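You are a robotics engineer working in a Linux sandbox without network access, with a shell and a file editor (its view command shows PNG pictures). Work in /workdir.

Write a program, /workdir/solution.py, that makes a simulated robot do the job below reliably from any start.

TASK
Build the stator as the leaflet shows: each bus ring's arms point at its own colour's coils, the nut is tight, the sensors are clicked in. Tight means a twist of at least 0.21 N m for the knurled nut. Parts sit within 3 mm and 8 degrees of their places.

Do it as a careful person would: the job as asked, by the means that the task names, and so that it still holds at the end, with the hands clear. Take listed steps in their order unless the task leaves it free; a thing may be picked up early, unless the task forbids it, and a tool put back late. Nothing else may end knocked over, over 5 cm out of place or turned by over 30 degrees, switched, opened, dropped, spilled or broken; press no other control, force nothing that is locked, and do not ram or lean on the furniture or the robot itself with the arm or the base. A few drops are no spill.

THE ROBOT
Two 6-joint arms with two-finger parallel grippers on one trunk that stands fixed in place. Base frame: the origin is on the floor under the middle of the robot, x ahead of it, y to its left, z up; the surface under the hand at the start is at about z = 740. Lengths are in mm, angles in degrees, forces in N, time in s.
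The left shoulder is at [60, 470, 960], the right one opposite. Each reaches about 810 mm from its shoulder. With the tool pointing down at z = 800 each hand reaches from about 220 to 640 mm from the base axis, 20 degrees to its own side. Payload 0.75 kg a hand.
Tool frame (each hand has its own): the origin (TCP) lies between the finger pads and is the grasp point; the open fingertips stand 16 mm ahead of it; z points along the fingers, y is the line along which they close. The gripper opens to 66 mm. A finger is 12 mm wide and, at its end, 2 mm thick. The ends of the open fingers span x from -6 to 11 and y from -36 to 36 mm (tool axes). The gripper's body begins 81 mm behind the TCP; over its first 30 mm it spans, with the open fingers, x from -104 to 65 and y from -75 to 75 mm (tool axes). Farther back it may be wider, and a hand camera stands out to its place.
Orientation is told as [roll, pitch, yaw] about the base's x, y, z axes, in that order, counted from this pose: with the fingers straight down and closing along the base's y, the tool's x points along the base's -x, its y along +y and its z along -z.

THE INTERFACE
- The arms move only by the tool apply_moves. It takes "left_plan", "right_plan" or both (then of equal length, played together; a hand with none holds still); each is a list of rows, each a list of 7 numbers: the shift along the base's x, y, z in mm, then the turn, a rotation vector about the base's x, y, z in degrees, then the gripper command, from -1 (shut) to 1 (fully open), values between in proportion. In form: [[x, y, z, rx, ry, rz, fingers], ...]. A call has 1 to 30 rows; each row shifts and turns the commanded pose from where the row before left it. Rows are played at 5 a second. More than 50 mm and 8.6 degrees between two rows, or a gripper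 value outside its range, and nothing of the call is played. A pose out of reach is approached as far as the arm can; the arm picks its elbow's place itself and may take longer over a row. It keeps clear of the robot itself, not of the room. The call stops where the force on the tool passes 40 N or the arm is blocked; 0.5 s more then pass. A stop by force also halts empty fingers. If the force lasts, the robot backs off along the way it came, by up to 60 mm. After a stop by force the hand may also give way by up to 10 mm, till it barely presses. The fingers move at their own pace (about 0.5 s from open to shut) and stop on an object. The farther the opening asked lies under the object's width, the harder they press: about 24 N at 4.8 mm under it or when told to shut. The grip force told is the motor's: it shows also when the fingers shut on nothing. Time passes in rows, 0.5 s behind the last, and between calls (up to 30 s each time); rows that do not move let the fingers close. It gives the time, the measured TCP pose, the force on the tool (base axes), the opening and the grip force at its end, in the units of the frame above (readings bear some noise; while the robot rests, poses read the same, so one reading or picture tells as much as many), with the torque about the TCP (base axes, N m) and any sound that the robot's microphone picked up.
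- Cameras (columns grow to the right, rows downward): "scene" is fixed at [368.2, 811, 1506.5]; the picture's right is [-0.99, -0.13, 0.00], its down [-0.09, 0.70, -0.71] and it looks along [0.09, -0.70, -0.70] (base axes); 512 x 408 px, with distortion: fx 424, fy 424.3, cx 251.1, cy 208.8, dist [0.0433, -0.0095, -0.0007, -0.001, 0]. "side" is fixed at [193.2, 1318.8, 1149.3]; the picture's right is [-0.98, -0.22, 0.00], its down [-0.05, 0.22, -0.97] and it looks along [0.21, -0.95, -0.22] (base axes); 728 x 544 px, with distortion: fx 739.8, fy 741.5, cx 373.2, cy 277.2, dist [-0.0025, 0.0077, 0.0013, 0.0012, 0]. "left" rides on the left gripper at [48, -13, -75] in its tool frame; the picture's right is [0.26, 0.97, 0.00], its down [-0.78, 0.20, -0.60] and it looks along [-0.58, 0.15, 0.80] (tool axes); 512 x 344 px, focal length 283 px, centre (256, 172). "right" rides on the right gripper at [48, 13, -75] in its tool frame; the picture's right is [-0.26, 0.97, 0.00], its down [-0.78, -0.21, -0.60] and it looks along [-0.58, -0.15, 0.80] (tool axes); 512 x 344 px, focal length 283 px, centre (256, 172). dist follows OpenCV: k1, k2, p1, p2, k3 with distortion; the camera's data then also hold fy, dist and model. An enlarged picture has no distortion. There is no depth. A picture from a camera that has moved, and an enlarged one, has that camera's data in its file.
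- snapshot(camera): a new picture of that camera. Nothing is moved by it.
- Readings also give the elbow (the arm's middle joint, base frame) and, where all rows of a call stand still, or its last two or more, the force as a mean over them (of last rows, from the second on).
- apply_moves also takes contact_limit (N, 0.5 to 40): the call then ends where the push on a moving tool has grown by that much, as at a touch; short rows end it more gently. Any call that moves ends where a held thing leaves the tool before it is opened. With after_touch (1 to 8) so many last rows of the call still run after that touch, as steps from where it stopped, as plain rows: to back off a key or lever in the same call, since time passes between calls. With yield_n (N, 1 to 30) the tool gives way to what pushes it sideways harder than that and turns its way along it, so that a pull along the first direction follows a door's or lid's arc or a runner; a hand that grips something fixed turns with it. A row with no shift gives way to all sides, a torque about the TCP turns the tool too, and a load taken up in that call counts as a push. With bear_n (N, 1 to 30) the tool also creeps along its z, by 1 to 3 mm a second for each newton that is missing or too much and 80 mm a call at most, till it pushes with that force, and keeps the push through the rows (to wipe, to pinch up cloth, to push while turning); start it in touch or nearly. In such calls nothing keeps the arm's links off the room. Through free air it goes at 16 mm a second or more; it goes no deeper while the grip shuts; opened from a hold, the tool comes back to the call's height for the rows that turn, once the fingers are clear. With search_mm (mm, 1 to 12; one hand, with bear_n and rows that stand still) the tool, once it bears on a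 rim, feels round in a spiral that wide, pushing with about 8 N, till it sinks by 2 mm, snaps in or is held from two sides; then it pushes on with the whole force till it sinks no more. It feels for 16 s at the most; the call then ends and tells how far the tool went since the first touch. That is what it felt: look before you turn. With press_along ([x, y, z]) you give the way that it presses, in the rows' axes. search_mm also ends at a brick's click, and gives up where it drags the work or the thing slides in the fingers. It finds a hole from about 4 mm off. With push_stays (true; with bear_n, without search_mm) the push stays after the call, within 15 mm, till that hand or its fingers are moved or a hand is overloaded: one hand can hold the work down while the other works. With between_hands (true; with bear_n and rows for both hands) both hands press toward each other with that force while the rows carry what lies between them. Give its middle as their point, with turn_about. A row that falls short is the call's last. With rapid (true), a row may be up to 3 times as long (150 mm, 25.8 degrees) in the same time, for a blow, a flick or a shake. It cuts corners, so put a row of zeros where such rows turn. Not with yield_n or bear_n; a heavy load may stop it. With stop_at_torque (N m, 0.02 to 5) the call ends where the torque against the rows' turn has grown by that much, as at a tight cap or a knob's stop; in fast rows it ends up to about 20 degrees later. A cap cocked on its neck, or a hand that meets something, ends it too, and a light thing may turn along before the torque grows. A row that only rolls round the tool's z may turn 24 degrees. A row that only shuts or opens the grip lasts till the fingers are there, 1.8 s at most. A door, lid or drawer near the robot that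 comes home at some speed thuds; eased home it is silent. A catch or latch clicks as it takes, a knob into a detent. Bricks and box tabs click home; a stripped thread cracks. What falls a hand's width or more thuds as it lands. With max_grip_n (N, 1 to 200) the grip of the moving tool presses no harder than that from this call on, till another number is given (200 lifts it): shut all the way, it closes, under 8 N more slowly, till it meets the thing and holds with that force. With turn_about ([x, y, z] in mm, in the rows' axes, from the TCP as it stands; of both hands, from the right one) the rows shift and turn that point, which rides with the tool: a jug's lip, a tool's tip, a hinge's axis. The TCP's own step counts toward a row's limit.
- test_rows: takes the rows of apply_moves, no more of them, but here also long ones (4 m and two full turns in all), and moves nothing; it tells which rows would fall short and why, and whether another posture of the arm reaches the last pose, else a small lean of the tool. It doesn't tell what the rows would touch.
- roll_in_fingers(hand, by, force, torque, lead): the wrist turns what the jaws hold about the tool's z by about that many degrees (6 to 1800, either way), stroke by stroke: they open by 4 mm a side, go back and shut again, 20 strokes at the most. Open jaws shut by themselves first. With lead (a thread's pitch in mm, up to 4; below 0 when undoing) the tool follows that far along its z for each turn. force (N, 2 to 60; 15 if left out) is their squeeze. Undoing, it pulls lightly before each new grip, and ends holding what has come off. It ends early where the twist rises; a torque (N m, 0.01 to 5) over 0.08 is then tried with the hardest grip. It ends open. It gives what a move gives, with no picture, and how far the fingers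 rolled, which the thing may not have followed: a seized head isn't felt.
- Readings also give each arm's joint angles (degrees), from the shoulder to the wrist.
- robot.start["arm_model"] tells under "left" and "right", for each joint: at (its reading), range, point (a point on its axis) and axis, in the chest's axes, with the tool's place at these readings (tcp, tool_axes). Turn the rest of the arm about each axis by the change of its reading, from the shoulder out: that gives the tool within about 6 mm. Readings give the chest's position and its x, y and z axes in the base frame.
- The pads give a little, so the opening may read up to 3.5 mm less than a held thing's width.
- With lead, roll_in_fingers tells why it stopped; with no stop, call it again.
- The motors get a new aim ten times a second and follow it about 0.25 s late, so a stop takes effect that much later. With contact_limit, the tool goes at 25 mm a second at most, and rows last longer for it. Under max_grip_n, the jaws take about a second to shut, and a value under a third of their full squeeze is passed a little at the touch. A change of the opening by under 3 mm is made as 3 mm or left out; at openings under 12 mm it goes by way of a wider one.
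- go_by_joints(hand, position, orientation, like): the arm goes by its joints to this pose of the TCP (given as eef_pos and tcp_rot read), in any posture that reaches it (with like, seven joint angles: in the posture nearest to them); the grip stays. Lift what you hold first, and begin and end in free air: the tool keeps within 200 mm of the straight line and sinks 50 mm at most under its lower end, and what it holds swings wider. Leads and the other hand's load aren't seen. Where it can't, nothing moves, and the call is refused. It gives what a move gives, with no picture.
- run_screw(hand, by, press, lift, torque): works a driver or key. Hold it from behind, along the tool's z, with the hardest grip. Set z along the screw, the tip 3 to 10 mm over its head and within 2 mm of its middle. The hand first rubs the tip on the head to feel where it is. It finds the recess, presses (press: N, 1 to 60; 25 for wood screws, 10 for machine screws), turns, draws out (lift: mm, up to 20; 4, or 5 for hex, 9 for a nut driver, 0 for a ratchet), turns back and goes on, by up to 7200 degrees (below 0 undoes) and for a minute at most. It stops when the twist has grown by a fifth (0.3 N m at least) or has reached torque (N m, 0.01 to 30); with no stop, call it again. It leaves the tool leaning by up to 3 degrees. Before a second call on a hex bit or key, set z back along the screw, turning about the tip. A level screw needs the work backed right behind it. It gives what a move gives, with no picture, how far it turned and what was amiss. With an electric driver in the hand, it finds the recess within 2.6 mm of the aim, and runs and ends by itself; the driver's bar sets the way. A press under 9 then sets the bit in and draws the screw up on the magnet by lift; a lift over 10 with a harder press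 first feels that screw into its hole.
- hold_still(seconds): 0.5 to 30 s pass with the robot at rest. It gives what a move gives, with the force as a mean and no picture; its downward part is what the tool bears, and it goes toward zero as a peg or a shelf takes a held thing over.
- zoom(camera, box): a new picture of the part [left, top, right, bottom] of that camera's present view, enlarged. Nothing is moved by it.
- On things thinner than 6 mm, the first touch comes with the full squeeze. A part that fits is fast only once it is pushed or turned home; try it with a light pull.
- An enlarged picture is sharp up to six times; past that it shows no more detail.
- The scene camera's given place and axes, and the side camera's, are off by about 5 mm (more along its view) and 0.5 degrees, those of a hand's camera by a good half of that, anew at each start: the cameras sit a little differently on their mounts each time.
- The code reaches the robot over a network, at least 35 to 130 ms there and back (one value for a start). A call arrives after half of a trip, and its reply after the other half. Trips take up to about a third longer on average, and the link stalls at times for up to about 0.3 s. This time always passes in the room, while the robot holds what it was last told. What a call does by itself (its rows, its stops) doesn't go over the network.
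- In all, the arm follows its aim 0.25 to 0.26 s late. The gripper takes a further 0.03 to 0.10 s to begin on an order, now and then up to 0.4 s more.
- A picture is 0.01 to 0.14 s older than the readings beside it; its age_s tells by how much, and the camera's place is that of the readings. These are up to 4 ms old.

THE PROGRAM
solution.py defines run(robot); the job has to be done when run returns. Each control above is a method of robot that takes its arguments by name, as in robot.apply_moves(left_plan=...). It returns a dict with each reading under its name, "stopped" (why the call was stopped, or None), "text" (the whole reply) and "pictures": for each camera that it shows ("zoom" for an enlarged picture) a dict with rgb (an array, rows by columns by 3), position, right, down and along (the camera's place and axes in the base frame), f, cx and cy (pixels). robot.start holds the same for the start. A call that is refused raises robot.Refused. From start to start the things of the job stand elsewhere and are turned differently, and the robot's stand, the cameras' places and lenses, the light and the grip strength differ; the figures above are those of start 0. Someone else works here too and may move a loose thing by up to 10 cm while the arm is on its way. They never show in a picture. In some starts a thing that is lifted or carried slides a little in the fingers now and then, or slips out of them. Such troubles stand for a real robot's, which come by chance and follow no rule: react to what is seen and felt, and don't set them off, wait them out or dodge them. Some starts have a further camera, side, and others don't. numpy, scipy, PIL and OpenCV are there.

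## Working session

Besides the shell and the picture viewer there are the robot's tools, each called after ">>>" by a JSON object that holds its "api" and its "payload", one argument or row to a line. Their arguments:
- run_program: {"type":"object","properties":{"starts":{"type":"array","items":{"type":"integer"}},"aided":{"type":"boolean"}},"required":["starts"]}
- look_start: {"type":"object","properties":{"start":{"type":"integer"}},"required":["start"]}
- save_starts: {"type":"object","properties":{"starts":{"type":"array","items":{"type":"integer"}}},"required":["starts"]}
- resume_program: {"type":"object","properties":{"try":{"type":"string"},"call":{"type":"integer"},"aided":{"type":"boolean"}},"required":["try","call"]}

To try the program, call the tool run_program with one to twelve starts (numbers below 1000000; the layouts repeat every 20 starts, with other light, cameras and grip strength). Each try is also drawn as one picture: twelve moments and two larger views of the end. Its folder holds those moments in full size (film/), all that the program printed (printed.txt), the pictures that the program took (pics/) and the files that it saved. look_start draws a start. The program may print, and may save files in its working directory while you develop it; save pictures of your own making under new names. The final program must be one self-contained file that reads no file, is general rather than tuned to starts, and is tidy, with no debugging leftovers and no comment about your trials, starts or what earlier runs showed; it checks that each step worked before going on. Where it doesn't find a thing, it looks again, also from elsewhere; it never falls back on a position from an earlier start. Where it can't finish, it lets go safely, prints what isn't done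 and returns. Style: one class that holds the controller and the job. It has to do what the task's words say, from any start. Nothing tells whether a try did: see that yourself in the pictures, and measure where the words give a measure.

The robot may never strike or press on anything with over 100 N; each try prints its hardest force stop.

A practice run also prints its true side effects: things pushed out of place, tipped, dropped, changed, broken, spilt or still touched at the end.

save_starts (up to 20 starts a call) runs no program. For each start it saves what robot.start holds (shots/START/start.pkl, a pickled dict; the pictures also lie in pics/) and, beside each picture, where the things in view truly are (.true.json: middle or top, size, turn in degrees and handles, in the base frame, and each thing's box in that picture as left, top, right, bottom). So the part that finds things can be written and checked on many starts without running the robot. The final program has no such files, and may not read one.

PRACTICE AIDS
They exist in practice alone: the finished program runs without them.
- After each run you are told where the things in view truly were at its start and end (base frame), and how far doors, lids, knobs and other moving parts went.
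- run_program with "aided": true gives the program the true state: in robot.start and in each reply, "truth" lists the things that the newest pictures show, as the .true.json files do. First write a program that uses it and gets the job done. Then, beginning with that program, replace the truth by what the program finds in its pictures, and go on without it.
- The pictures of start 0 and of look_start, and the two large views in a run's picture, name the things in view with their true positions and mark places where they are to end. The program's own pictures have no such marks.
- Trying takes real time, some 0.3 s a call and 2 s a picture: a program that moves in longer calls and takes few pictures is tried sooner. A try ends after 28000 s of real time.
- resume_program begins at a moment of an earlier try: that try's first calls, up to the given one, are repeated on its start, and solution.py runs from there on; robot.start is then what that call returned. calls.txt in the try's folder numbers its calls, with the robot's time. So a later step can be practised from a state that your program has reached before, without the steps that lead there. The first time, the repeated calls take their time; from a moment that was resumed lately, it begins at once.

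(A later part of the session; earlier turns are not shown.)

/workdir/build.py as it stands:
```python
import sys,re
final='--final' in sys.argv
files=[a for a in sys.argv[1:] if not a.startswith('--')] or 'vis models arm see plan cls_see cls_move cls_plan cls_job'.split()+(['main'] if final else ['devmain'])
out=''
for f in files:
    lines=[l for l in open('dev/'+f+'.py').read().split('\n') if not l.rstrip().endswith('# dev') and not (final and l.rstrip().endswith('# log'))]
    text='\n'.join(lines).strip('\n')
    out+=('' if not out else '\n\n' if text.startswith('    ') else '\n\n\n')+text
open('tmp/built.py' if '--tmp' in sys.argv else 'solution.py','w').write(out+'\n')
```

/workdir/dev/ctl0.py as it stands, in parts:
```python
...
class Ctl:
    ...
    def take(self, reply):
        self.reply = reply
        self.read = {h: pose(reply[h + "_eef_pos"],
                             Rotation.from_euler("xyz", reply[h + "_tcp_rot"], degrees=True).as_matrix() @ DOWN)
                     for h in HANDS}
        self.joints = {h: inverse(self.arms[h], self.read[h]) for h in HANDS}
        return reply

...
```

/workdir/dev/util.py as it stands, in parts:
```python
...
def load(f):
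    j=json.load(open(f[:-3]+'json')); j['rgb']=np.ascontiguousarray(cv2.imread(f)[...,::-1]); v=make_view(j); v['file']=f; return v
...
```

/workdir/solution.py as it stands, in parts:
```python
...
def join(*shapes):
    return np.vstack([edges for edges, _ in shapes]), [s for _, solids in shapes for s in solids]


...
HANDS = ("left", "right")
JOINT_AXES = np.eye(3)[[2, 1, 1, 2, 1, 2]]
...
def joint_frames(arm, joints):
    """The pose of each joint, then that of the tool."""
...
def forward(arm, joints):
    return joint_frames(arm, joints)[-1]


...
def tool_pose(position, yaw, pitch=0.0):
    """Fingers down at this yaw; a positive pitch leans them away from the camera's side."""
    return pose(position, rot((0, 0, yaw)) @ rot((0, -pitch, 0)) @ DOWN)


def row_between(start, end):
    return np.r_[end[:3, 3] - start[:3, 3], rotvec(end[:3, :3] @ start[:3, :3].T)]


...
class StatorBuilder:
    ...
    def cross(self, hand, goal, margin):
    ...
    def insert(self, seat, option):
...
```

```bash
cd /workdir; head -95 runs/012_start1/printed.txt | cut -c1-170; echo ...; grep -E "HOP|TROUBLE|down|NOT|pushed" runs/012_start1/printed.txt | cut -c1-150 | tail -62
```

```text
  30.1     mount left [(0.81, [-0.9, 3.9, -3.3]), (0.75, [-0.9, 3.8, -3.2]), (0.74, [-1.0, 3.8, -3.1]), (0.8, [-1.0, 3.8, -3.2])]
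  30.1     mount right [(0.79, [2.1, 2.4, -2.6]), (0.79, [2.1, 2.5, -2.8]), (0.71, [2.1, 2.4, -2.6]), (0.79, [2.1, 2.4, -2.6])]
  30.1     stator 1 0.51 [-4. -8. -5. -1.  0.  0.  5. -4. -6. -8. -5. -4.]
  30.1     discover 1 coil [ 399. -110.] 0.78 red [0.78, 1.0, 0.0, 1.0, 1.04]
  30.1     discover 1 coil [ 332. -181.] 0.71 red [0.71, 1.0, 0.0, 1.0, 0.94]
  30.1     discover 1 coil [ 280. -103.] 0.72 yellow [0.72, 1.0, 0.0, 1.0, 0.76]
  30.1     discover 1 nut [546. -74.] 0.76 yellow [0.76, 1.0, 0.0, 1.0, 1.08]
  30.1     discover 1 coil [476. -32.] 0.82 blue [0.82, 1.0, 0.0, 1.0, 1.04]
  30.1     discover 1 sensor [198. 106.] 0.54 dark [0.54, 1.0, 0.0, 0.67, 0.56]
  30.1     discover 1 sensor [380. -26.] 0.59 dark [0.64, 0.9, 0.0, 1.0, 1.11]
  30.1     discover 1 sensor [ 490. -157.] 0.44 dark [0.57, 0.84, 0.09, 0.96, 0.97]
  30.1   view 1 left tip [407.1 126.6 928.2] seen 9 missing [('coil', 'red'), ('coil', 'yellow'), ('coil', 'blue'), ('ring', 'red'), ('ring', 'yellow'), ('ring', 'blue'),
  30.1     discover 2 coil [280. 406.] 0.75 red [0.75, 1.0, 0.0, 1.0, 1.05]
  30.1     discover 2 coil [447. 299.] 0.88 red [0.88, 1.0, 0.0, 0.99, 1.05]
  30.1     discover 2 ring [618. 410.] 0.83 red [0.83, 1.0, 0.0, 0.84, 1.05]
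  30.1     discover 2 coil [343. 331.] 0.82 yellow [0.82, 1.0, 0.0, 1.0, 1.04]
  30.1     discover 2 ring [558. 296.] 0.83 blue [0.83, 1.0, 0.0, 0.84, 1.04]
  30.1   view 2 left tip [415.  257.3 936.4] seen 6 missing [('coil', 'yellow'), ('coil', 'blue'), ('ring', 'yellow'), ('washer', None)]
  30.1     discover 3 coil [267.  32.] 0.90 yellow [0.9, 1.0, 0.0, 0.95, 1.05]
  30.1   view 3 left tip [296.   45.  941.6] seen 7 missing [('coil', 'yellow'), ('coil', 'blue'), ('ring', 'yellow'), ('washer', None)]
  30.1     discover 4 coil [428. 398.] 0.66 yellow [0.66, 1.0, 0.0, 1.0, 0.75]
  30.1     discover 4 ring [657. 554.] 0.77 yellow [0.77, 1.0, 0.0, 0.83, 1.05]
  30.1     discover 4 coil [375. 578.] 0.79 blue [0.79, 1.0, 0.0, 1.0, 1.04]
  30.1     discover 4 coil [429. 496.] 0.84 blue [0.84, 1.0, 0.0, 1.0, 1.04]
  30.1   view 4 left tip [474.9 465.3 943.7] seen 5 missing [('coil', 'blue'), ('washer', None)]
  30.1     discover 5 washer [ 460. -335.] 0.80 pale [0.8, 1.0, 0.0, 1.0, 1.04]
  30.1     discover 5 sensor [ 398. -294.] 0.59 dark [0.59, 1.0, 0.0, 1.0, 1.09]
  30.1     discover 5 holder [ 512. -217.] 0.82 dark [0.82, 1.0, 0.0, 1.0, 1.04]
  30.1     pocket 5 -36 1.00 {'dark': 1.0}
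  30.1     pocket 5 0 1.00 {'dark': 1.0}
  30.1     pocket 5 36 0.93 {'dark': 1.0}
  30.1     discover 5 sensor [ 674. -185.] 0.61 dark [0.64, 0.94, 0.0, 1.0, 1.09]
  30.1   view 5 right tip [ 411.7 -263.9  929.7] seen 5 missing [('coil', 'blue')]
  30.1     pocket 6 -36 1.00 {'dark': 1.0}
  30.1     discover 6 coil [ 319. -278.] 0.84 blue [0.84, 1.0, 0.0, 1.0, 0.65]
  30.1   view 6 right tip [ 413.3 -261.5  939.2] seen 4 missing []
  30.1     pocket 7 0 0.84 {'mat': 0.93, 'dark': 0.07}
  30.1     pocket 7 36 0.65 {'mat': 1.0}
  30.1   view 7 right tip [ 275.2 -342.9  944.9] seen 8 missing []
  30.1   view 8 right tip [ 474.  -473.6  941.6] seen 1 missing []
  30.1 HOP red coil#10 [446. 302. 740.] left cost 0.00 grasp 16 42 tilt 0 -> ('seat', array([ 61., -16.,  12.]))
  45.6     sight 9 stator#0 0.62 132 [-1.3 -0.4  0.6  0.   0.1  0.3] 2
  45.6     sight 9 red coil#10 0.77 222 [-0.1  0.4 -1.8  0.3 -0.1  0.2] 6
  45.6     discover 9 coil [420. 401.] 0.63 yellow [0.63, 1.0, 0.0, 1.0, 0.94]
  45.6   view 9 left tip [444.8 304.6 794. ] seen 4 missing []
  50.6     shut left red coil#10 42 41.0 [ 1.5  0.5  1.8 -0.2  0.3  0.1]
  55.7     grip 10 red coil#10 0.61 251 [-0.1 -1.2 -0.4  0.3 -0.  -0.1]
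  55.7     sight 10 stator#0 0.70 812 [ 0.3 -0.9  0.9  0.3 -0.3  0.1] 8
  55.7     discover 10 coil [ 405. -102.] 0.57 red [0.57, 1.0, 0.0, 0.99, 0.98]
  55.7     discover 10 coil [282. -98.] 0.57 yellow [0.57, 1.0, 0.0, 1.0, 1.0]
  55.7   view 10 left tip [382.  157.8 797.5] seen 5 missing []
  57.2     aligned red coil#10 [ 0.3 -0.2  0.2  0.2  0.2 -0.1]
  58.8     entered red coil#10 [ 3.  -2.8  7.3 -0.5 -0.6 -0.1] [-0.6, 1.2, 14.8]
  59.8     grip 11 red coil#10 0.60 250 [-0.2  0.1 -0.1  0.2  0.4  0.2]
  59.8     sight 11 stator#0 0.69 792 [ 0.4  0.1  0.7  0.4 -0.1  0. ] 14
  59.8     discover 11 coil [ 405. -102.] 0.57 red [0.57, 1.0, 0.0, 1.0, 0.92]
  59.8     discover 11 coil [282. -99.] 0.60 yellow [0.6, 1.0, 0.0, 1.0, 0.96]
  59.8   view 11 left tip [381.5 155.2 795.5] seen 5 missing []
  62.0     aligned red coil#10 [-0.1  0.2 -0.2  0.1  0.2 -0.2]
  63.6     entered red coil#10 [ 0.4 -2.   4.9 -0.1 -0.   0.3] [0.0, 0.0, 7.7]
  64.8     grip 12 red coil#10 0.58 252 [ 0.3 -0.2  0.2 -0.4 -0.8 -0.3]
  64.8     sight 12 stator#0 0.71 789 [-0.1  0.   0.7  0.4 -0.  -0. ] 13
  64.8     discover 12 coil [ 405. -102.] 0.57 red [0.57, 1.0, 0.0, 0.98, 0.99]
  64.8     discover 12 coil [282. -99.] 0.58 yellow [0.58, 1.0, 0.0, 1.0, 1.01]
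  64.8   view 12 left tip [380.9 154.7 797.7] seen 5 missing []
  69.5     aligned red coil#10 [-0.1 -1.   0.2 -0.3  0.   0.4]
  71.1     entered red coil#10 [-1.2  0.2  0.2  0.4  0.4  0. ] [0.1, 0.9, 3.2]
  72.5     pushed red coil#10 2.5 [-0.4 -0.9  2.4  0.2  0.3 -0.2] -0.1 [-2.0, 2.2, 12.7]
  75.8     sight 13 stator#0 0.60 1298 [ 0.2 -0.2  0.4  0.3 -0.2  0.1] 12
  75.8     discover 13 coil [ 405. -102.] 0.59 red [0.59, 1.0, 0.0, 0.99, 1.05]
  75.8     discover 13 coil [282. -99.] 0.64 yellow [0.64, 1.0, 0.0, 1.0, 1.04]
  75.8   view 13 left tip [381.5 154.  805.4] seen 4 missing []
  75.8     seated 13 red coil#10 0.72 193 [-0.3  0.7  0.6  0.8 -0.2 -0.2]
  75.8 HOP red coil#9 [284. 400. 740.] left cost 0.12 grasp 5 42 tilt 0 -> ('seat', array([61., 16., 12.]))
  78.8     sight 14 red coil#9 0.76 215 [-1.  -0.6 -0.4 -0.4 -0.1  0.1] 1
  78.8     discover 14 coil [349. 328.] 0.64 yellow [0.64, 1.0, 0.0, 1.0, 0.94]
  78.8   view 14 left tip [288.8 398.2 799.5] seen 2 missing []
  83.2     shut left red coil#9 42 41.0 [-0.  -1.   1.1  0.1  0.1  0.3]
  92.7     grip 15 red coil#9 0.54 255 [ 0.1 -0.2  0.1 -1.1  0.4  0. ]
  92.7     sight 15 stator#0 0.73 618 [ 1.2  0.2  0.3 -0.1 -0.5  0.1] 8
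  92.7     discover 15 coil [349. 328.] 0.66 yellow [0.66, 1.0, 0.0, 1.0, 1.04]
  92.7   view 15 left tip [380.4 120.9 796.6] seen 3 missing []
  97.2     aligned red coil#9 [ 0.  -0.3  0.   0.  -0.1  0.2]
  98.8     entered red coil#9 [ 1.5 -0.2  5.2 -0.3  0.   0.1] [-1.3, 0.7, 8.6]
  99.8     grip 16 red coil#9 0.54 255 [-0.1  0.  -0.   0.1  0.2 -0.1]
  99.8     sight 16 stator#0 0.75 615 [ 0.5 -0.6  0.5 -0.3 -0.2  0. ] 10
  99.8     discover 16 coil [349. 328.] 0.65 yellow [0.65, 1.0, 0.0, 1.0, 1.04]
  99.8   view 16 left tip [379.2 121.9 790.5] seen 3 missing []
 101.8     aligned red coil#9 [ 0.3  0.4  0.1 -0.2  0.1  0. ]
 103.4     entered red coil#9 [ 1.6 -0.5  4.9 -0.3 -0.3 -0.3] [-2.0, 2.4, 7.4]
 104.6     grip 17 red coil#9 0.55 255 [ 0.  -0.  -0.  -0.  -0.1  0. ]
 104.6     sight 17 stator#0 0.76 618 [-0.6  0.6  0.7 -0.1 -0.   0. ] 9
 104.6     discover 17 coil [349. 328.] 0.68 yellow [0.68, 1.0, 0.0, 1.0, 1.04]
 104.6   view 17 left tip [380.1 122.7 790.7] seen 3 missing []
 105.8     aligned red coil#9 [-0.2 -0.2 -0.5  0.2  0.2 -0.2]
...
  30.1 HOP red coil#10 [446. 302. 740.] left cost 0.00 grasp 16 42 tilt 0 -> ('seat', array([ 61., -16.,  12.]))
  72.5     pushed red coil#10 2.5 [-0.4 -0.9  2.4  0.2  0.3 -0.2] -0.1 [-2.0, 2.2, 12.7]
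  75.8 HOP red coil#9 [284. 400. 740.] left cost 0.12 grasp 5 42 tilt 0 -> ('seat', array([61., 16., 12.]))
 112.2     pushed red coil#9 2.5 [ 0.1  0.1  2.4  0.3  0.1 -0.1] -0.1 [0.3, 0.2, 7.3]
 115.5 HOP red coil#1 [ 405. -102.  740.] right cost 1.52 grasp 5 42 tilt 0 -> (array([320., -40., 740.]), 'up 1.0')
 138.5     down red coil#1 3 [ 0.8 -0.4  4.3 -0.1 -0.1 -0.3]
 141.6 HOP red coil#1 [321. -41. 740.] left cost 0.00 grasp 5 42 tilt 0 -> ('seat', array([-61.,  16.,  12.]))
 152.7   TROUBLE the fingers did not get round the part
 157.5 HOP red coil#1 [322. -42. 740.] left cost 0.00 grasp 16 42 tilt 0 -> ('seat', array([-61.,  16.,  12.]))
 177.6     pushed red coil#1 2.5 [-0.3  0.9  2.7  0.3 -0.  -0.1] 0.2 [-4.6, 3.7, 5.9]
 180.6 HOP red coil#2 [ 342. -176.  740.] right cost 1.56 grasp 5 42 tilt 0 -> (array([320., -40., 740.]), 'up 1.0')
 200.6     down red coil#2 3 [ 0.8  1.   3.8  0.6 -0.4  0.2]
 204.2 HOP red coil#2 [322. -38. 740.] left cost 0.00 grasp 5 42 tilt 0 -> ('seat', array([-61., -16.,  12.]))
 228.3     pushed red coil#2 2.5 [-0.9 -0.6  2.4 -0.3 -0.1  0.1] -0.1 [-4.2, 2.2, 8.2]
 231.3 HOP yellow coil#12 [348. 330. 740.] left cost 0.00 grasp 5 42 tilt 0 -> ('seat', array([16., 61., 12.]))
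 259.7     pushed yellow coil#12 2.5 [-0.5 -0.1  3.6 -0.2  0.1 -0.2] 1.1 [-0.1, 0.2, 9.7]
 262.7 HOP yellow coil#14 [271.  30. 740.] left cost 0.00 grasp 5 42 tilt 0 -> ('seat', array([-45., -45.,  12.]))
 283.9     pushed yellow coil#14 2.5 [ 0.4 -0.6  2.5 -0.2 -0.1  0.2] 0.0 [-0.5, -0.3, 6.2]
 287.3 HOP yellow coil#15 [419. 402. 740.] left cost 0.00 grasp 5 42 tilt 0 -> ('seat', array([-16., -61.,  12.]))
 307.4     pushed yellow coil#15 2.5 [ 0.3 -0.9  3.  -0.  -0.2 -0.3] 0.5 [-1.5, 1.2, 4.3]
 310.4 HOP yellow coil#3 [283. -99. 740.] right cost 1.03 grasp 5 42 tilt 0 -> (array([300., -60., 740.]), 'up 1.0')
 329.3     down yellow coil#3 3 [ 0.7  1.4  3.7  0.3 -0.1  0.1]
 332.7 HOP yellow coil#3 [301. -58. 740.] left cost 0.00 grasp 16 42 tilt 0 -> ('seat', array([45., 45., 12.]))
 343.4   TROUBLE the fingers did not get round the part
 350.9 HOP yellow coil#3 [303. -60. 740.] left cost 1.00 grasp 16 42 tilt 0 -> ('seat', array([45., 45., 12.]))
 370.1     pushed yellow coil#3 2.5 [-0.2 -0.1  3.1  0.3  0.2 -0.4] 0.6 [-2.2, 2.9, 7.7]
 373.1 HOP blue coil#18 [431. 495. 740.] left cost 0.00 grasp 5 42 tilt 0 -> ('seat', array([-16.,  61.,  12.]))
 413.0     pushed blue coil#18 2.5 [-1.8 -0.1  2.3  0.2  0.1 -0.2] -0.2 [-4.4, 4.4, 6.4]
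 416.0 HOP blue coil#17 [379. 575. 740.] left cost 0.00 grasp 5 42 tilt 0 -> ('seat', array([-45.,  45.,  12.]))
 449.2     pushed blue coil#17 2.5 [-0.7 -0.6  2.6 -0.1 -0.2 -0.3] 0.1 [7.4, -6.3, 10.3]
 452.2 HOP blue coil#23 [ 317. -272.  740.] right cost 1.14 grasp 5 42 tilt 0 -> (array([300., -60., 740.]), 'up 1.0')
 481.9     down blue coil#23 3 [ 1.8  0.5  3.6  0.3 -0.2 -0.3]
 486.2 HOP blue coil#23 [302. -59. 740.] left cost 0.00 grasp 16 42 tilt 0 -> ('seat', array([ 16., -61.,  12.]))
 524.2     pushed blue coil#23 2.5 [-1.1 -0.2  2.5  0.1  0.1 -0.1] -0.0 [0.2, 0.3, 3.4]
 527.5 HOP blue coil#5 [476. -22. 740.] right cost 1.22 grasp 4 42 tilt 10 -> (array([300., -20., 740.]), 'up 1.0')
 553.9     down blue coil#5 3 [ 2.3  4.5  4.2  1.1 -0.5  0.3]
 556.9 HOP blue coil#5 [303. -15. 740.] left cost 0.00 grasp 5 42 tilt 0 -> ('seat', array([ 45., -45.,  12.]))
 587.5     pushed blue coil#5 2.5 [-0.2  0.3  2.7 -0.1 -0.  -0.4] 0.2 [-1.6, 1.0, 9.6]
 590.5 HOP red ring#11 [620. 418. 740.] left cost 0.00 grasp 5 52 tilt 0 -> ('seat', array([ 0.,  0., 41.]))
 627.2     pushed red ring#11 2.5 [-0.5  0.2  3.6 -0.1 -0.3 -0.2] 1.1 [-1.7, 1.0, 9.4]
 630.2 HOP yellow ring#16 [658. 559. 740.] left cost 1.39 grasp 3 52 tilt 20 -> (array([620., 520., 740.]), 'up 1.0')
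 655.1     down yellow ring#16 3 [ 0.6 -1.   3.3 -0.1 -0.3 -0.1]
 658.1 HOP yellow ring#16 [621. 519. 740.] left cost 0.00 grasp 5 52 tilt 0 -> ('seat', array([ 0.,  0., 50.]))
 677.9     pushed yellow ring#16 2.5 [-0.5 -0.2  3.3  0.2  0.4  0.1] 0.8 [1.5, 0.0, 9.1]
 680.9 HOP blue ring#13 [560. 300. 740.] left cost 0.00 grasp 5 52 tilt 0 -> ('seat', array([ 0.,  0., 59.]))
 714.9     pushed blue ring#13 2.5 [-0.2 -0.3  2.5  0.1 -0.  -0.1] 0.0 [0.0, -0.1, 8.5]
 718.2 HOP washer#19 [ 449. -336.  740.] right cost 1.22 grasp 5 48 tilt 0 -> (array([280., -60., 740.]), 'up 1.0')
 736.3     down washer#19 3 [ 0.8  1.7  4.4  0.3 -0.1  0.2]
 739.3 HOP washer#19 [280. -59. 740.] left cost 0.00 grasp 5 48 tilt 0 -> ('seat', array([ 0.,  0., 68.]))
 764.9     pushed washer#19 2.5 [ 0.4 -0.3  2.8 -0.3 -0.1  0.1] 0.3 [2.5, -2.0, 7.4]
 768.4 HOP nut#4 [549. -68. 740.] right cost 1.38 grasp 80 32 tilt 20 -> (array([320., -40., 740.]), 'up 1.0')
 791.4     down nut#4 3 [-2.5  0.8 15.   0.8  2.3 -0.5]
 794.6 HOP nut#4 [315. -41. 740.] left cost 0.04 grasp 5 32 tilt 0 -> ('seat', array([ 0.,  0., 76.]))
```

View /workdir/runs/012_start1/film.png

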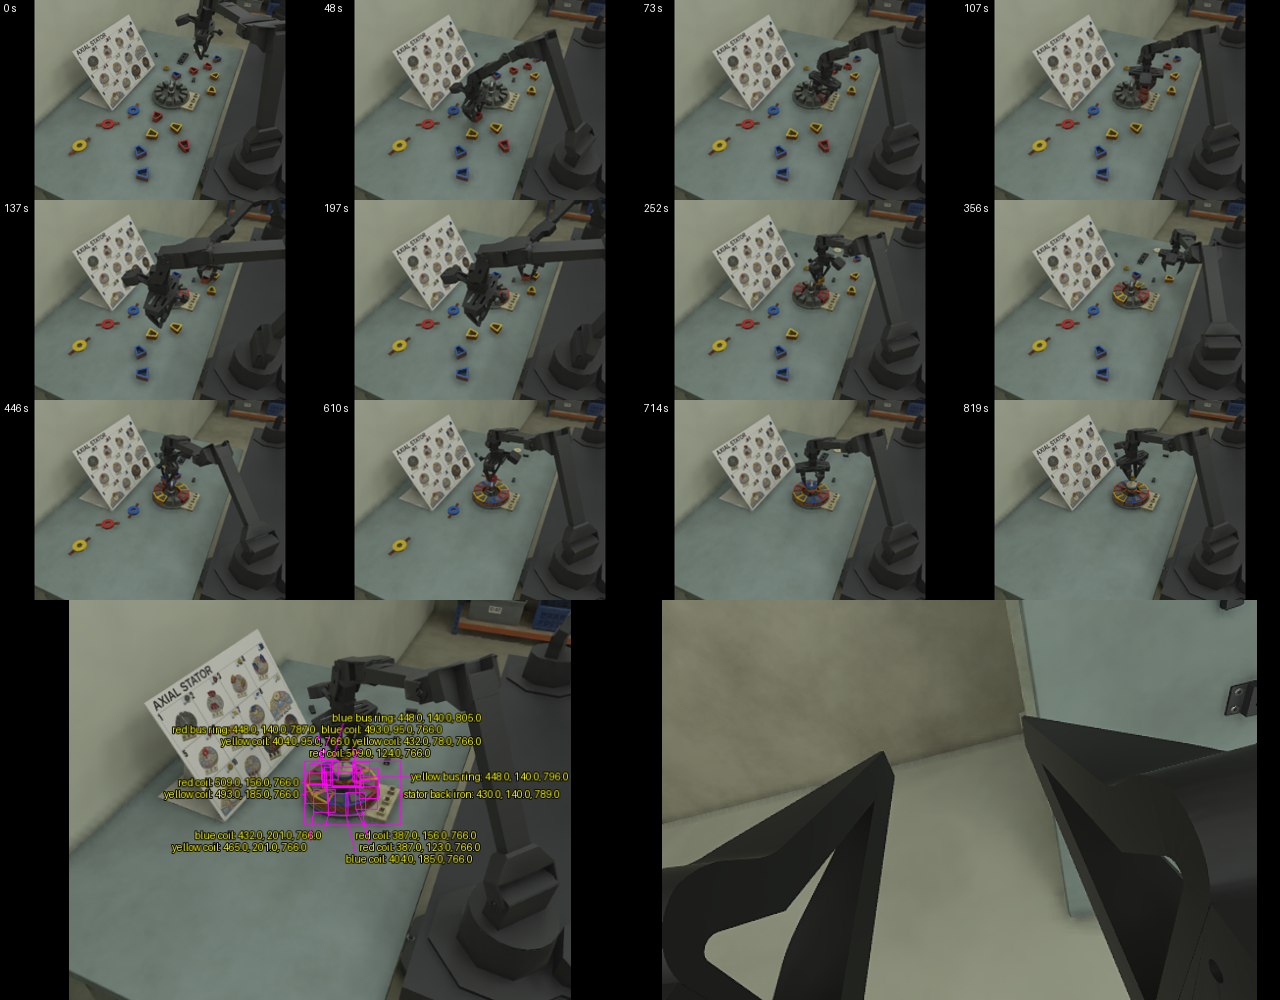

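```bash
cd /workdir && export OMP_NUM_THREADS=1 OPENBLAS_NUM_THREADS=1; cat > tmp/d1.py <<'EOF'
import sys,pickle; sys.path.insert(0,'.')
import numpy as np
from solution import *
np.set_printoptions(precision=2,suppress=True,linewidth=200)
D=pickle.load(open(sys.argv[1]+'/log.pkl','rb')); M=[m for m in D['log'] if m['what']=='move']
for a,b in zip(sys.argv[2::2],sys.argv[3::2]):
  for m in M:
    if float(a)<=m['t']<=float(b):
        print(m['t'],m['hand'][0],m['rows'],'L' if m['learn']>0 else '-','miss',m['miss'].round(1),'run',m['run'].round(1)[:5],'seen',m['seen'][:5],'lead2',m['lead'][:,1],'lead3',m['lead'][:,2],'q',m['q'][1:3].round())
  print()
EOF
python3 tmp/d1.py runs/012_start1 52 73 141 153 785 792
```

```text
55.7 l 17 L miss [-0.5  2.  -2.8  0.4  0.   0.3] run [-21.5   3.7  -8.4   0.5   2.6] seen [-0.19 -0.35 -0.99 -0.05  0.43] lead2 [-1.98 -0.15] lead3 [-0.68 -0.25] q [42. 83.]
57.2 l 2 L miss [ 0.3 -0.2  0.2  0.2  0.2 -0.1] run [-0.3  1.  -0.4 -0.1 -0.4] seen [-0.2  -0.53 -0.61 -0.06 -0.34] lead2 [-1.98 -0.35] lead3 [-0.99 -0.4 ] q [43. 82.]
58.8 l 5 - miss [ 3.  -2.8  7.3 -0.5 -0.6 -0.1] run [ 0.   1.   0.7  0.  -1.9] seen [-0.17  0.11  0.14 -0.15 -0.78] lead2 [-1.98 -0.53] lead3 [-0.61 -0.4 ] q [44. 82.]
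59.8 l 2 - miss [ 0.  -0.2 -1.2  0.1  0.1 -0. ] run [ 0.  -1.1  0.1 -0.1  1.8] seen [ 0.09 -2.22 -0.26 -0.13  0.36] lead2 [-1.98 -0.53] lead3 [-0.61 -0.4 ] q [43. 82.]
61.2 l 1 L miss [ 0.5 -0.4 -0.9 -0.1 -0.2 -0.2] run [ 0.   0.6 -0.2 -0.2 -0. ] seen [ 0.07 -0.58 -0.72 -0.17  0.06] lead2 [-1.98 -0.53] lead3 [-0.61 -0.4 ] q [43. 82.]
62.0 l 1 L miss [-0.1  0.2 -0.2  0.1  0.2 -0.2] run [ 0.  -0.1 -0.1 -0.1  0.4] seen [ 0.01 -2.11 -0.52 -0.1   0.12] lead2 [-1.98 -0.58] lead3 [-0.72 -0.4 ] q [43. 82.]
63.6 l 5 - miss [ 0.4 -2.   4.9 -0.1 -0.   0.3] run [-0.   1.   0.5  0.1 -1.8] seen [-0.09 -0.22  0.09  0.05 -0.68] lead2 [-2.11 -0.58] lead3 [-0.52 -0.4 ] q [44. 82.]
64.8 l 3 - miss [-0.4 -1.   0.8 -0.1 -0.1 -0. ] run [ 0.1 -1.4  0.   0.1  1.5] seen [ 0.14 -2.   -0.43 -0.11  0.17] lead2 [-2.11 -0.58] lead3 [-0.52 -0.4 ] q [42. 82.]
66.3 l 2 L miss [ 1.  -2.1  3.6 -0.2 -0.1 -0.1] run [ 0.   0.3  0.9  0.  -1.9] seen [ 0.05 -0.4   0.1   0.07 -0.42] lead2 [-2.11 -0.58] lead3 [-0.52 -0.4 ] q [43. 82.]
67.1 l 1 L miss [-1.3 -0.  -0.8 -0.2 -0.2 -0.1] run [ 0.   0.2  0.5  0.1 -0.5] seen [ 0.15 -0.18 -0.48  0.13  0.25] lead2 [-2.11 -0.4 ] lead3 [-0.52  0.1 ] q [43. 83.]
67.9 l 1 L miss [-2.2  2.8 -2.8  0.5  0.1  0.3] run [ 0.1  0.2 -0.6  0.1  0.7] seen [ 0.21 -0.22 -1.14 -0.19  0.46] lead2 [-2.11 -0.18] lead3 [-0.52 -0.48] q [43. 84.]
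68.7 l 1 L miss [ 0.9 -0.   1.7 -0.  -0.1 -0.1] run [ 0.1 -0.  -0.6 -0.3  0.2] seen [ 0.17 -1.95 -1.02 -0.28  0.3 ] lead2 [-2.11 -0.22] lead3 [-1.14 -0.48] q [43. 83.]
69.5 l 1 L miss [-0.1 -1.   0.2 -0.3  0.   0.4] run [-0.   0.2  0.1 -0.1 -0.2] seen [-0.22 -0.21 -0.46 -0.    0.37] lead2 [-1.95 -0.22] lead3 [-1.02 -0.48] q [43. 83.]
71.1 l 5 - miss [-1.2  0.2  0.2  0.4  0.4  0. ] run [ 0.   1.2  0.3  0.3 -1.3] seen [-0.12 -0.34 -0.17  0.02 -0.3 ] lead2 [-1.95 -0.21] lead3 [-1.02 -0.46] q [44. 83.]
72.5 l 4 - miss [-0.4 -0.9  2.4  0.2  0.3 -0.2] run [ 0.1  2.7  0.7  0.  -3.8] seen [ 0.26 -0.17  0.06  0.04 -0.57] lead2 [-1.95 -0.21] lead3 [-1.02 -0.46] q [47. 83.]

141.6 r 3 L miss [-0.  -0.2 -1.  -0.2  0.1 -0. ] run [ 0.  -4.7 -0.9  0.   5.5] seen [-0.01 -2.17 -0.58 -0.14  0.14] lead2 [-1.98 -0.33] lead3 [-0.73 -0.27] q [52. 66.]
145.1 r 13 L miss [-2.2  0.7 -0.9 -0.2 -0.1 -0.4] run [-67.8   0.2  -6.   -0.1  19.5] seen [-0.33  0.17 -1.25  0.03  0.45] lead2 [-2.17 -0.33] lead3 [-0.58 -0.27] q [ -2. 106.]
148.8 l 15 L miss [-0.2  2.7 -4.3  0.2  0.3 -0.4] run [-74.1  72.2 -77.3  -0.1  18. ] seen [-0.2   0.17 -2.14  0.13  0.91] lead2 [-0.75  0.09] lead3 [-1.14 -0.19] q [68. 35.]
150.9 l 4 L miss [-0.4 -2.4  0.2  0.1 -0.  -0.1] run [-0.1  4.6 -0.6  0.1 -4.4] seen [-0.02 -0.59 -0.57  0.06 -0.46] lead2 [-0.71  0.17] lead3 [-2.14 -0.69] q [73. 33.]
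151.7 l 1 L miss [ 0.6 -0.4 -6.4 -0.1 -0.1 -0. ] run [ 0.2 -0.8  1.6 -0.1 -0.9] seen [ 0.21 -1.4  -0.53  0.01  0.22] lead2 [-0.71 -0.59] lead3 [-0.64 -0.64] q [73. 34.]
152.7 l 2 L miss [-0.7  3.3 -6.6  0.8  0.4  0. ] run [ 0.  -0.7  0.1 -0.   0.7] seen [ 0.16 -1.45 -0.49  0.01  0.57] lead2 [-0.71 -0.59] lead3 [-0.64 -0.64] q [73. 34.]

785.4 r 2 L miss [ 0.3 -0.7 -3.3 -0.2 -0.  -0. ] run [ 0.  -2.5 -0.1  0.4  2.4] seen [-0.27 -2.87 -0.63  0.14  0.14] lead2 [-2.53 -0.48] lead3 [-0.65  0.2 ] q [70. 38.]
787.4 r 7 L miss [-0.3  2.3  4.5  0.7  0.   0.2] run [ 23.7 -20.1  39.7 -13.2   0.1] seen [ 0.12 -2.25  0.05 -0.53  0.46] lead2 [-2.87 -0.48] lead3 [-0.63  0.2 ] q [50. 78.]
788.9 r 3 L miss [-0.2  1.8 12.2  1.   1.5 -0.3] run [ 1.1  2.6  1.2 -6.2 -2.6] seen [ 0.75  1.48  0.31 -3.74 -1.24] lead2 [-2.25 -0.17] lead3 [-0.7   0.05] q [50. 79.]
789.9 r 2 L miss [-1.   0.2 10.5  0.6  1.6 -0.5] run [ 0.6  1.6  0.3 -3.2 -0.7] seen [ 0.71  1.33  0.23 -3.74 -1.46] lead2 [-2.25 -0.17] lead3 [-0.7   0.05] q [51. 79.]
791.4 r 6 - miss [-2.5  0.8 15.   0.8  2.3 -0.5] run [ 0.6  2.5  0.1 -3.7 -1.7] seen [ 0.82  1.99  0.23 -5.15 -1.86] lead2 [-2.25 -0.17] lead3 [-0.7   0.05] q [51. 79.]
```

```bash
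cd /workdir && export OMP_NUM_THREADS=1 OPENBLAS_NUM_THREADS=1; cat > tmp/d2.py <<'EOF'
import sys,pickle; sys.path.insert(0,'.')
import numpy as np
from solution import *
np.set_printoptions(precision=2,suppress=True,linewidth=200)
D=pickle.load(open('runs/012_start1/log.pkl','rb')); M=[m for m in D['log'] if m['what']=='move']; arms=D['self']['arms']
for m in M:
    if 784<m['t']<795: print(m['t'],m['force'],m['q'],forward(arms[m['hand']],m['q'])[:3].round(2).tolist())
# stiffness
def jac(arm,q):
    F=joint_frames(arm,q); p=F[-1][:3,3]
    return np.array([np.r_[np.cross(f[:3,:3]@a,p-f[:3,3])/1000,f[:3,:3]@a] for f,a in zip(F,JOINT_AXES)])
for h in HANDS:
    Mh=[m for m in M if m['hand']==h]
    tau=np.array([jac(arms[h],m['q'])[:,:3]@m['force'] for m in Mh]); seen=np.array([m['seen'] for m in Mh])
    # wrist-centre force only: remove tool moment via joint 5
    for j in range(3):
        X=np.c_[seen[:,j],np.ones(len(seen))] if j==0 else np.c_[seen[:,j],np.ones(len(seen)),seen[:,4]]
        c,*_=np.linalg.lstsq(X,tau[:,j],rcond=None); print(h,j,c,(tau[:,j]-X@c).std(),tau[:,j].std())
    X=np.c_[seen[:,4],np.ones(len(seen))]; c,*_=np.linalg.lstsq(X,tau[:,4],rcond=None); print(h,4,c,(tau[:,4]-X@c).std())
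EOF
python3 tmp/d2.py; ls runs/012_start1/pics | tail -8; ls runs/012_start1/film
```

```text
785.4 [1.8, 1.7, -6.2] [  43.07   70.26   38.02  -13.92   54.44 -143.44] [[0.91, 0.22, 0.36, 549.6], [0.21, -0.98, 0.06, -65.9], [0.36, 0.02, -0.93, 783.1]]
787.4 [4.8, 9.7, -7.0] [ 66.75  49.58  77.79 -26.75  45.95 -95.73] [[0.93, 0.01, 0.36, 318.3], [-0.0, -1.0, 0.02, -32.6], [0.36, -0.02, -0.93, 790.1]]
788.9 [1.2, 1.7, 3.3] [ 67.34  50.42  79.04 -30.01  44.06 -92.58] [[0.92, 0.01, 0.39, 317.5], [0.0, -1.0, 0.02, -33.8], [0.39, -0.02, -0.92, 780.2]]
789.9 [-1.9, -5.6, 1.5] [ 67.38  50.57  79.12 -30.01  44.29 -92.46] [[0.92, 0.01, 0.39, 316.8], [0.0, -1.0, 0.02, -35.3], [0.39, -0.01, -0.92, 778.5]]
791.4 [-1.0, -5.0, 1.7] [ 67.27  50.92  79.02 -29.13  43.89 -93.01] [[0.93, 0.01, 0.37, 315.5], [0.0, -1.0, 0.02, -34.8], [0.37, -0.02, -0.93, 775.1]]
794.6 [1.7, 1.5, -5.1] [  67.28   42.32   77.56  -19.87   54.45 -100.61] [[0.95, -0.02, 0.3, 300.5], [-0.02, -1.0, 0.01, -38.8], [0.3, -0.01, -0.95, 846.4]]
left 0 [-0.32  0.06] 0.26043267802539094 0.2673232525794506
left 1 [-1.36 -0.95  2.09] 1.5852819587633642 2.2044559807229387
left 2 [-3.25 -0.88 -3.21] 2.091017738456557 2.486969881042932
left 4 [0.12 0.05] 1.7362254320520665
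right 0 [-0.38 -0.06] 0.3219410986790069 0.3374522126230362
right 1 [-0.86 -0.31  0.28] 1.8940338027081725 2.1438669009460125
right 2 [-4.63 -1.67 -3.05] 1.4669024103186672 2.385909468746591
right 4 [0.47 0.35] 1.5381691157383144
586_right.json
586_right.png
594_right.json
594_right.png
604_left.json
604_left.png
612_left.json
612_left.png
00_0s.png
01_48s.png
02_73s.png
03_107s.png
04_137s.png
05_197s.png
06_252s.png
07_356s.png
08_446s.png
09_610s.png
10_714s.png
11_819s.png
```

```bash
cd /workdir && export OMP_NUM_THREADS=1 OPENBLAS_NUM_THREADS=1; cat > tmp/d3.py <<'EOF'
import sys,pickle; sys.path.insert(0,'.')
import numpy as np
from solution import *
np.set_printoptions(precision=2,suppress=True,linewidth=200)
def jac(arm,q):
    F=joint_frames(arm,q); p=F[-1][:3,3]
    return np.array([np.r_[np.cross(f[:3,:3]@a,p-f[:3,3])/1000,f[:3,:3]@a] for f,a in zip(F,JOINT_AXES)])
for s in (1,10,15):
  D=pickle.load(open(f'runs/008_start{s}/log.pkl','rb')); M=[m for m in D['log'] if m['kind']=='move']
  arms=pickle.load(open('runs/008_start10/log.pkl','rb'))['arms']
  for h in HANDS:
    Mh=[m for m in M if m['hand']==h]
    tau=np.array([jac(arms[h],m['q'])@np.r_[m['reply'][h+'_ft_force'],m['reply'][h+'_torque']] for m in Mh]); seen=np.array([m['aim']-m['q'] for m in Mh])
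    out=[]
    for j in range(6):
        X=np.c_[seen[:,j],np.ones(len(seen))]
        c,*_=np.linalg.lstsq(X,tau[:,j],rcond=None); out.append('%.2f %.2f (%.2f/%.2f)'%(*c,(tau[:,j]-X@c).std(),tau[:,j].std()))
    print(s,h,len(Mh),' | '.join(out))
EOF
python3 tmp/d3.py
cat > dev/exp5.py <<'EOF'
from ctl0 import *  # dev

def run(robot):
    np.set_printoptions(precision=1, suppress=True, linewidth=200)
    C = Ctl(robot)
    for h, s in (("left", 1), ("right", -1)):
        C.take(robot.go_by_joints(hand=h, position=[330, 520*s, 980], orientation=[0, 0, 0]))
        C.command[h] = tool_pose((330, 520*s, 980), 0)
    h = "right"
    for y in (-30, -250, -470):
      for z in (760, 800):
        for yaw, pitch in ((180, -40), (180, -20), (180, 0), (90, 0), (0, 0), (0, 20), (0, 45)):
            if abs(yaw) == 180: yaw = 175
            A = tool_pose((400, y, z), yaw, pitch)
            C.command[h]
            rows = [row_between(C.command[h], tool_pose((400, y, 900), yaw / 2, pitch / 2)), row_between(tool_pose((400, y, 900), yaw / 2, pitch / 2), A)] + [np.array([-10., 0, 0, 0, 0, 0])] * 17
            t = robot.test_rows(right_plan=[[*map(float, r), 1.0] for r in rows])
            print(y, z, yaw, pitch, t["text"][:330].replace("\n", " "))
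EOF
cp solution.py tmp/sol_012.py; python3 build.py vis models arm ctl0 exp5
```

```text
1 left 109 0.02 0.10 (0.39/0.39) | -0.47 -0.07 (1.18/1.30) | -0.67 -0.06 (2.06/2.20) | -0.03 0.01 (0.17/0.17) | 0.15 -0.04 (1.45/1.46) | -0.00 -0.00 (0.04/0.04)
1 right 64 -0.12 -0.00 (0.32/0.32) | -0.45 -0.10 (1.25/1.38) | -0.49 0.03 (1.96/2.08) | -0.01 0.00 (0.15/0.15) | 0.29 0.26 (1.29/1.34) | 0.00 0.01 (0.04/0.04)
10 left 109 -0.12 0.00 (0.41/0.41) | -0.19 0.03 (1.24/1.27) | -0.46 0.15 (2.22/2.33) | -0.00 0.01 (0.14/0.14) | 0.17 0.11 (1.78/1.79) | -0.00 0.00 (0.03/0.03)
10 right 64 -0.16 0.02 (0.39/0.40) | -0.44 -0.23 (1.30/1.39) | -1.26 0.14 (1.95/2.33) | 0.02 0.02 (0.13/0.13) | 0.56 0.21 (1.65/1.77) | 0.01 -0.00 (0.04/0.04)
15 left 109 0.03 -0.00 (0.31/0.31) | -0.74 0.26 (1.20/1.34) | -1.17 -0.20 (1.86/2.12) | 0.00 0.00 (0.15/0.15) | 0.11 0.22 (1.16/1.17) | -0.01 -0.00 (0.04/0.04)
15 right 64 -0.07 -0.01 (0.23/0.23) | -1.08 -0.54 (0.89/1.22) | -0.43 -0.08 (1.79/1.82) | 0.01 -0.00 (0.13/0.14) | -0.20 -0.46 (1.17/1.18) | 0.01 0.00 (0.04/0.04)
```

>>> {"api": "run_program", "payload": {
  "starts": [1]
}}

```text
start 1: the program ran to its end; ended at 7 s after 44 calls; force stops 0; side effects: none; picture: runs/013_start1/film.png
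truly, at the start (base frame, mm): stator back iron middle [430.0, 140.0, 789.0], turned -90.0 degrees; red coil middle [451.0, 304.0, 752.0], turned 176.0 degrees; red coil middle [413.0, -99.0, 752.0], turned 67.0 degrees; yellow coil middle [354.0, 330.0, 752.0], turned 83.0 degrees; yellow coil middle [290.0, -97.0, 752.0], turned -22.0 degrees; blue coil middle [435.0, 495.0, 752.0], turned 55.0 degrees; blue coil middle [324.0, -268.0, 752.0], turned 160.0 degrees; red coil middle [288.0, 402.0, 752.0], turned -139.0 degrees; red coil middle [348.0, -172.0, 752.0], turned -104.0 degrees; yellow coil middle [424.0, 402.0, 752.0], turned -88.0 degrees; yellow coil middle [277.0, 31.0, 752.0], turned 10.0 degrees; blue coil middle [384.0, 575.0, 752.0], turned 112.0 degrees; blue coil middle [483.0, -19.0, 752.0], turned 64.0 degrees; red bus ring middle [626.0, 419.0, 744.0], turned 120.0 degrees; yellow bus ring middle [662.0, 560.0, 744.0], turned 168.0 degrees; blue bus ring middle [566.0, 302.0, 744.0], turned -176.0 degrees
truly, at the end (base frame, mm): stator back iron middle [430.0, 140.0, 789.0], turned -90.0 degrees; red coil middle [451.0, 304.0, 752.0], turned 176.0 degrees; red coil middle [413.0, -99.0, 752.0], turned 67.0 degrees; yellow coil middle [354.0, 330.0, 752.0], turned 83.0 degrees; yellow coil middle [290.0, -97.0, 752.0], turned -22.0 degrees; blue coil middle [435.0, 495.0, 752.0], turned 55.0 degrees; blue coil middle [324.0, -268.0, 752.0], turned 160.0 degrees; red coil middle [288.0, 402.0, 752.0], turned -139.0 degrees; red coil middle [348.0, -172.0, 752.0], turned -104.0 degrees; yellow coil middle [424.0, 402.0, 752.0], turned -88.0 degrees; yellow coil middle [277.0, 31.0, 752.0], turned 10.0 degrees; blue coil middle [384.0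, 575.0, 752.0], turned 112.0 degrees; blue coil middle [483.0, -19.0, 752.0], turned 64.0 degrees; red bus ring middle [626.0, 419.0, 744.0], turned 120.0 degrees; yellow bus ring middle [662.0, 560.0, 744.0], turned 168.0 degrees; blue bus ring middle [566.0, 302.0, 744.0], turned -176.0 degrees
9 (row 17: the arm would meet the robot's body; short by 4.0 mm and 0.0 degrees; no clear posture reaches the last pose from here; it does with the tool turned by [-11.0, 11.0, 0.0] degrees about the base axes)
-470 760 0 0 right hand would fall short: row 19 (row 19: the arm would meet the robot's body; short by 8.0 mm and 0.0 degrees; no clear posture reaches the last pose from here; it does with the tool turned by [-11.0, 11.0, 0.0] degrees about the base axes)
-470 760 0 20 right hand would fall short: row 16, 17, 18, 19 (row 16: the arm would meet the robot's body; short by 7.0 mm and 0.0 degrees; no clear posture reaches the last pose from here; it does with the tool turned by [0.0, 30.0, 0.0] degrees about the base axes)
-470 760 0 45 right hand would fall short: row 11, 12, 13, 14, 15, 16, 17, 18, 19 (row 11: the arm would meet the robot's body; short by 13.0 mm and 0.0 degrees; no clear posture reaches the last pose from here)
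-470 800 175 -40 right hand would fall short: row 9, 10, 11, 12, 13, 14, 15, 16, 17, 18, 19 (row 9: the arm would meet the robot's body; short by 11.0 mm and 0.0 degrees; no clear posture reaches the last pose from here)
-470 800 175 -20 right hand would fall short: row 11, 12, 13, 14, 15, 16, 17, 18, 19 (row 11: the arm would meet the robot's body; short by 5.0 mm and 0.0 degrees; no clear posture reaches the last pose from here; it does with the tool turned by [3.0, 30.0, 0.0] degrees about the base axes)
-470 800 175 0 right hand would fall short: row 16, 17, 18, 19 (row 16: the arm would meet the robot's body; short by 4.0 mm and 0.0 degrees; no clear posture reaches the last pose from here; it does with the tool turned by [-10.0, 11.0, 0.0] degrees about the base axes)
-470 800 90 0 right hand would fall short: row 18, 19 (row 18: the arm would meet the robot's body; short by 4.0 mm and 0.0 degrees; no clear posture reaches the last pose from here; it does with the tool turned by [-11.0, 11.0, 0.0] degrees about the base axes)
-470 800 0 0 every row is in reach
-470 800 0 20 right hand would fall short: row 17, 18, 19 (row 17: the arm would meet the robot's body; short by 7.0 mm and 0.0 degrees; no clear posture reaches the last pose from here; it does with the tool turned by [-20.0, 21.0, -7.0] degrees about the base axes)
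-470 800 0 45 right hand would fall short: row 14, 15, 16, 17, 18, 19 (row 14: the arm would meet the robot's body; short by 6.0 mm and 0.0 degrees; no clear posture reaches the last pose from here)
```

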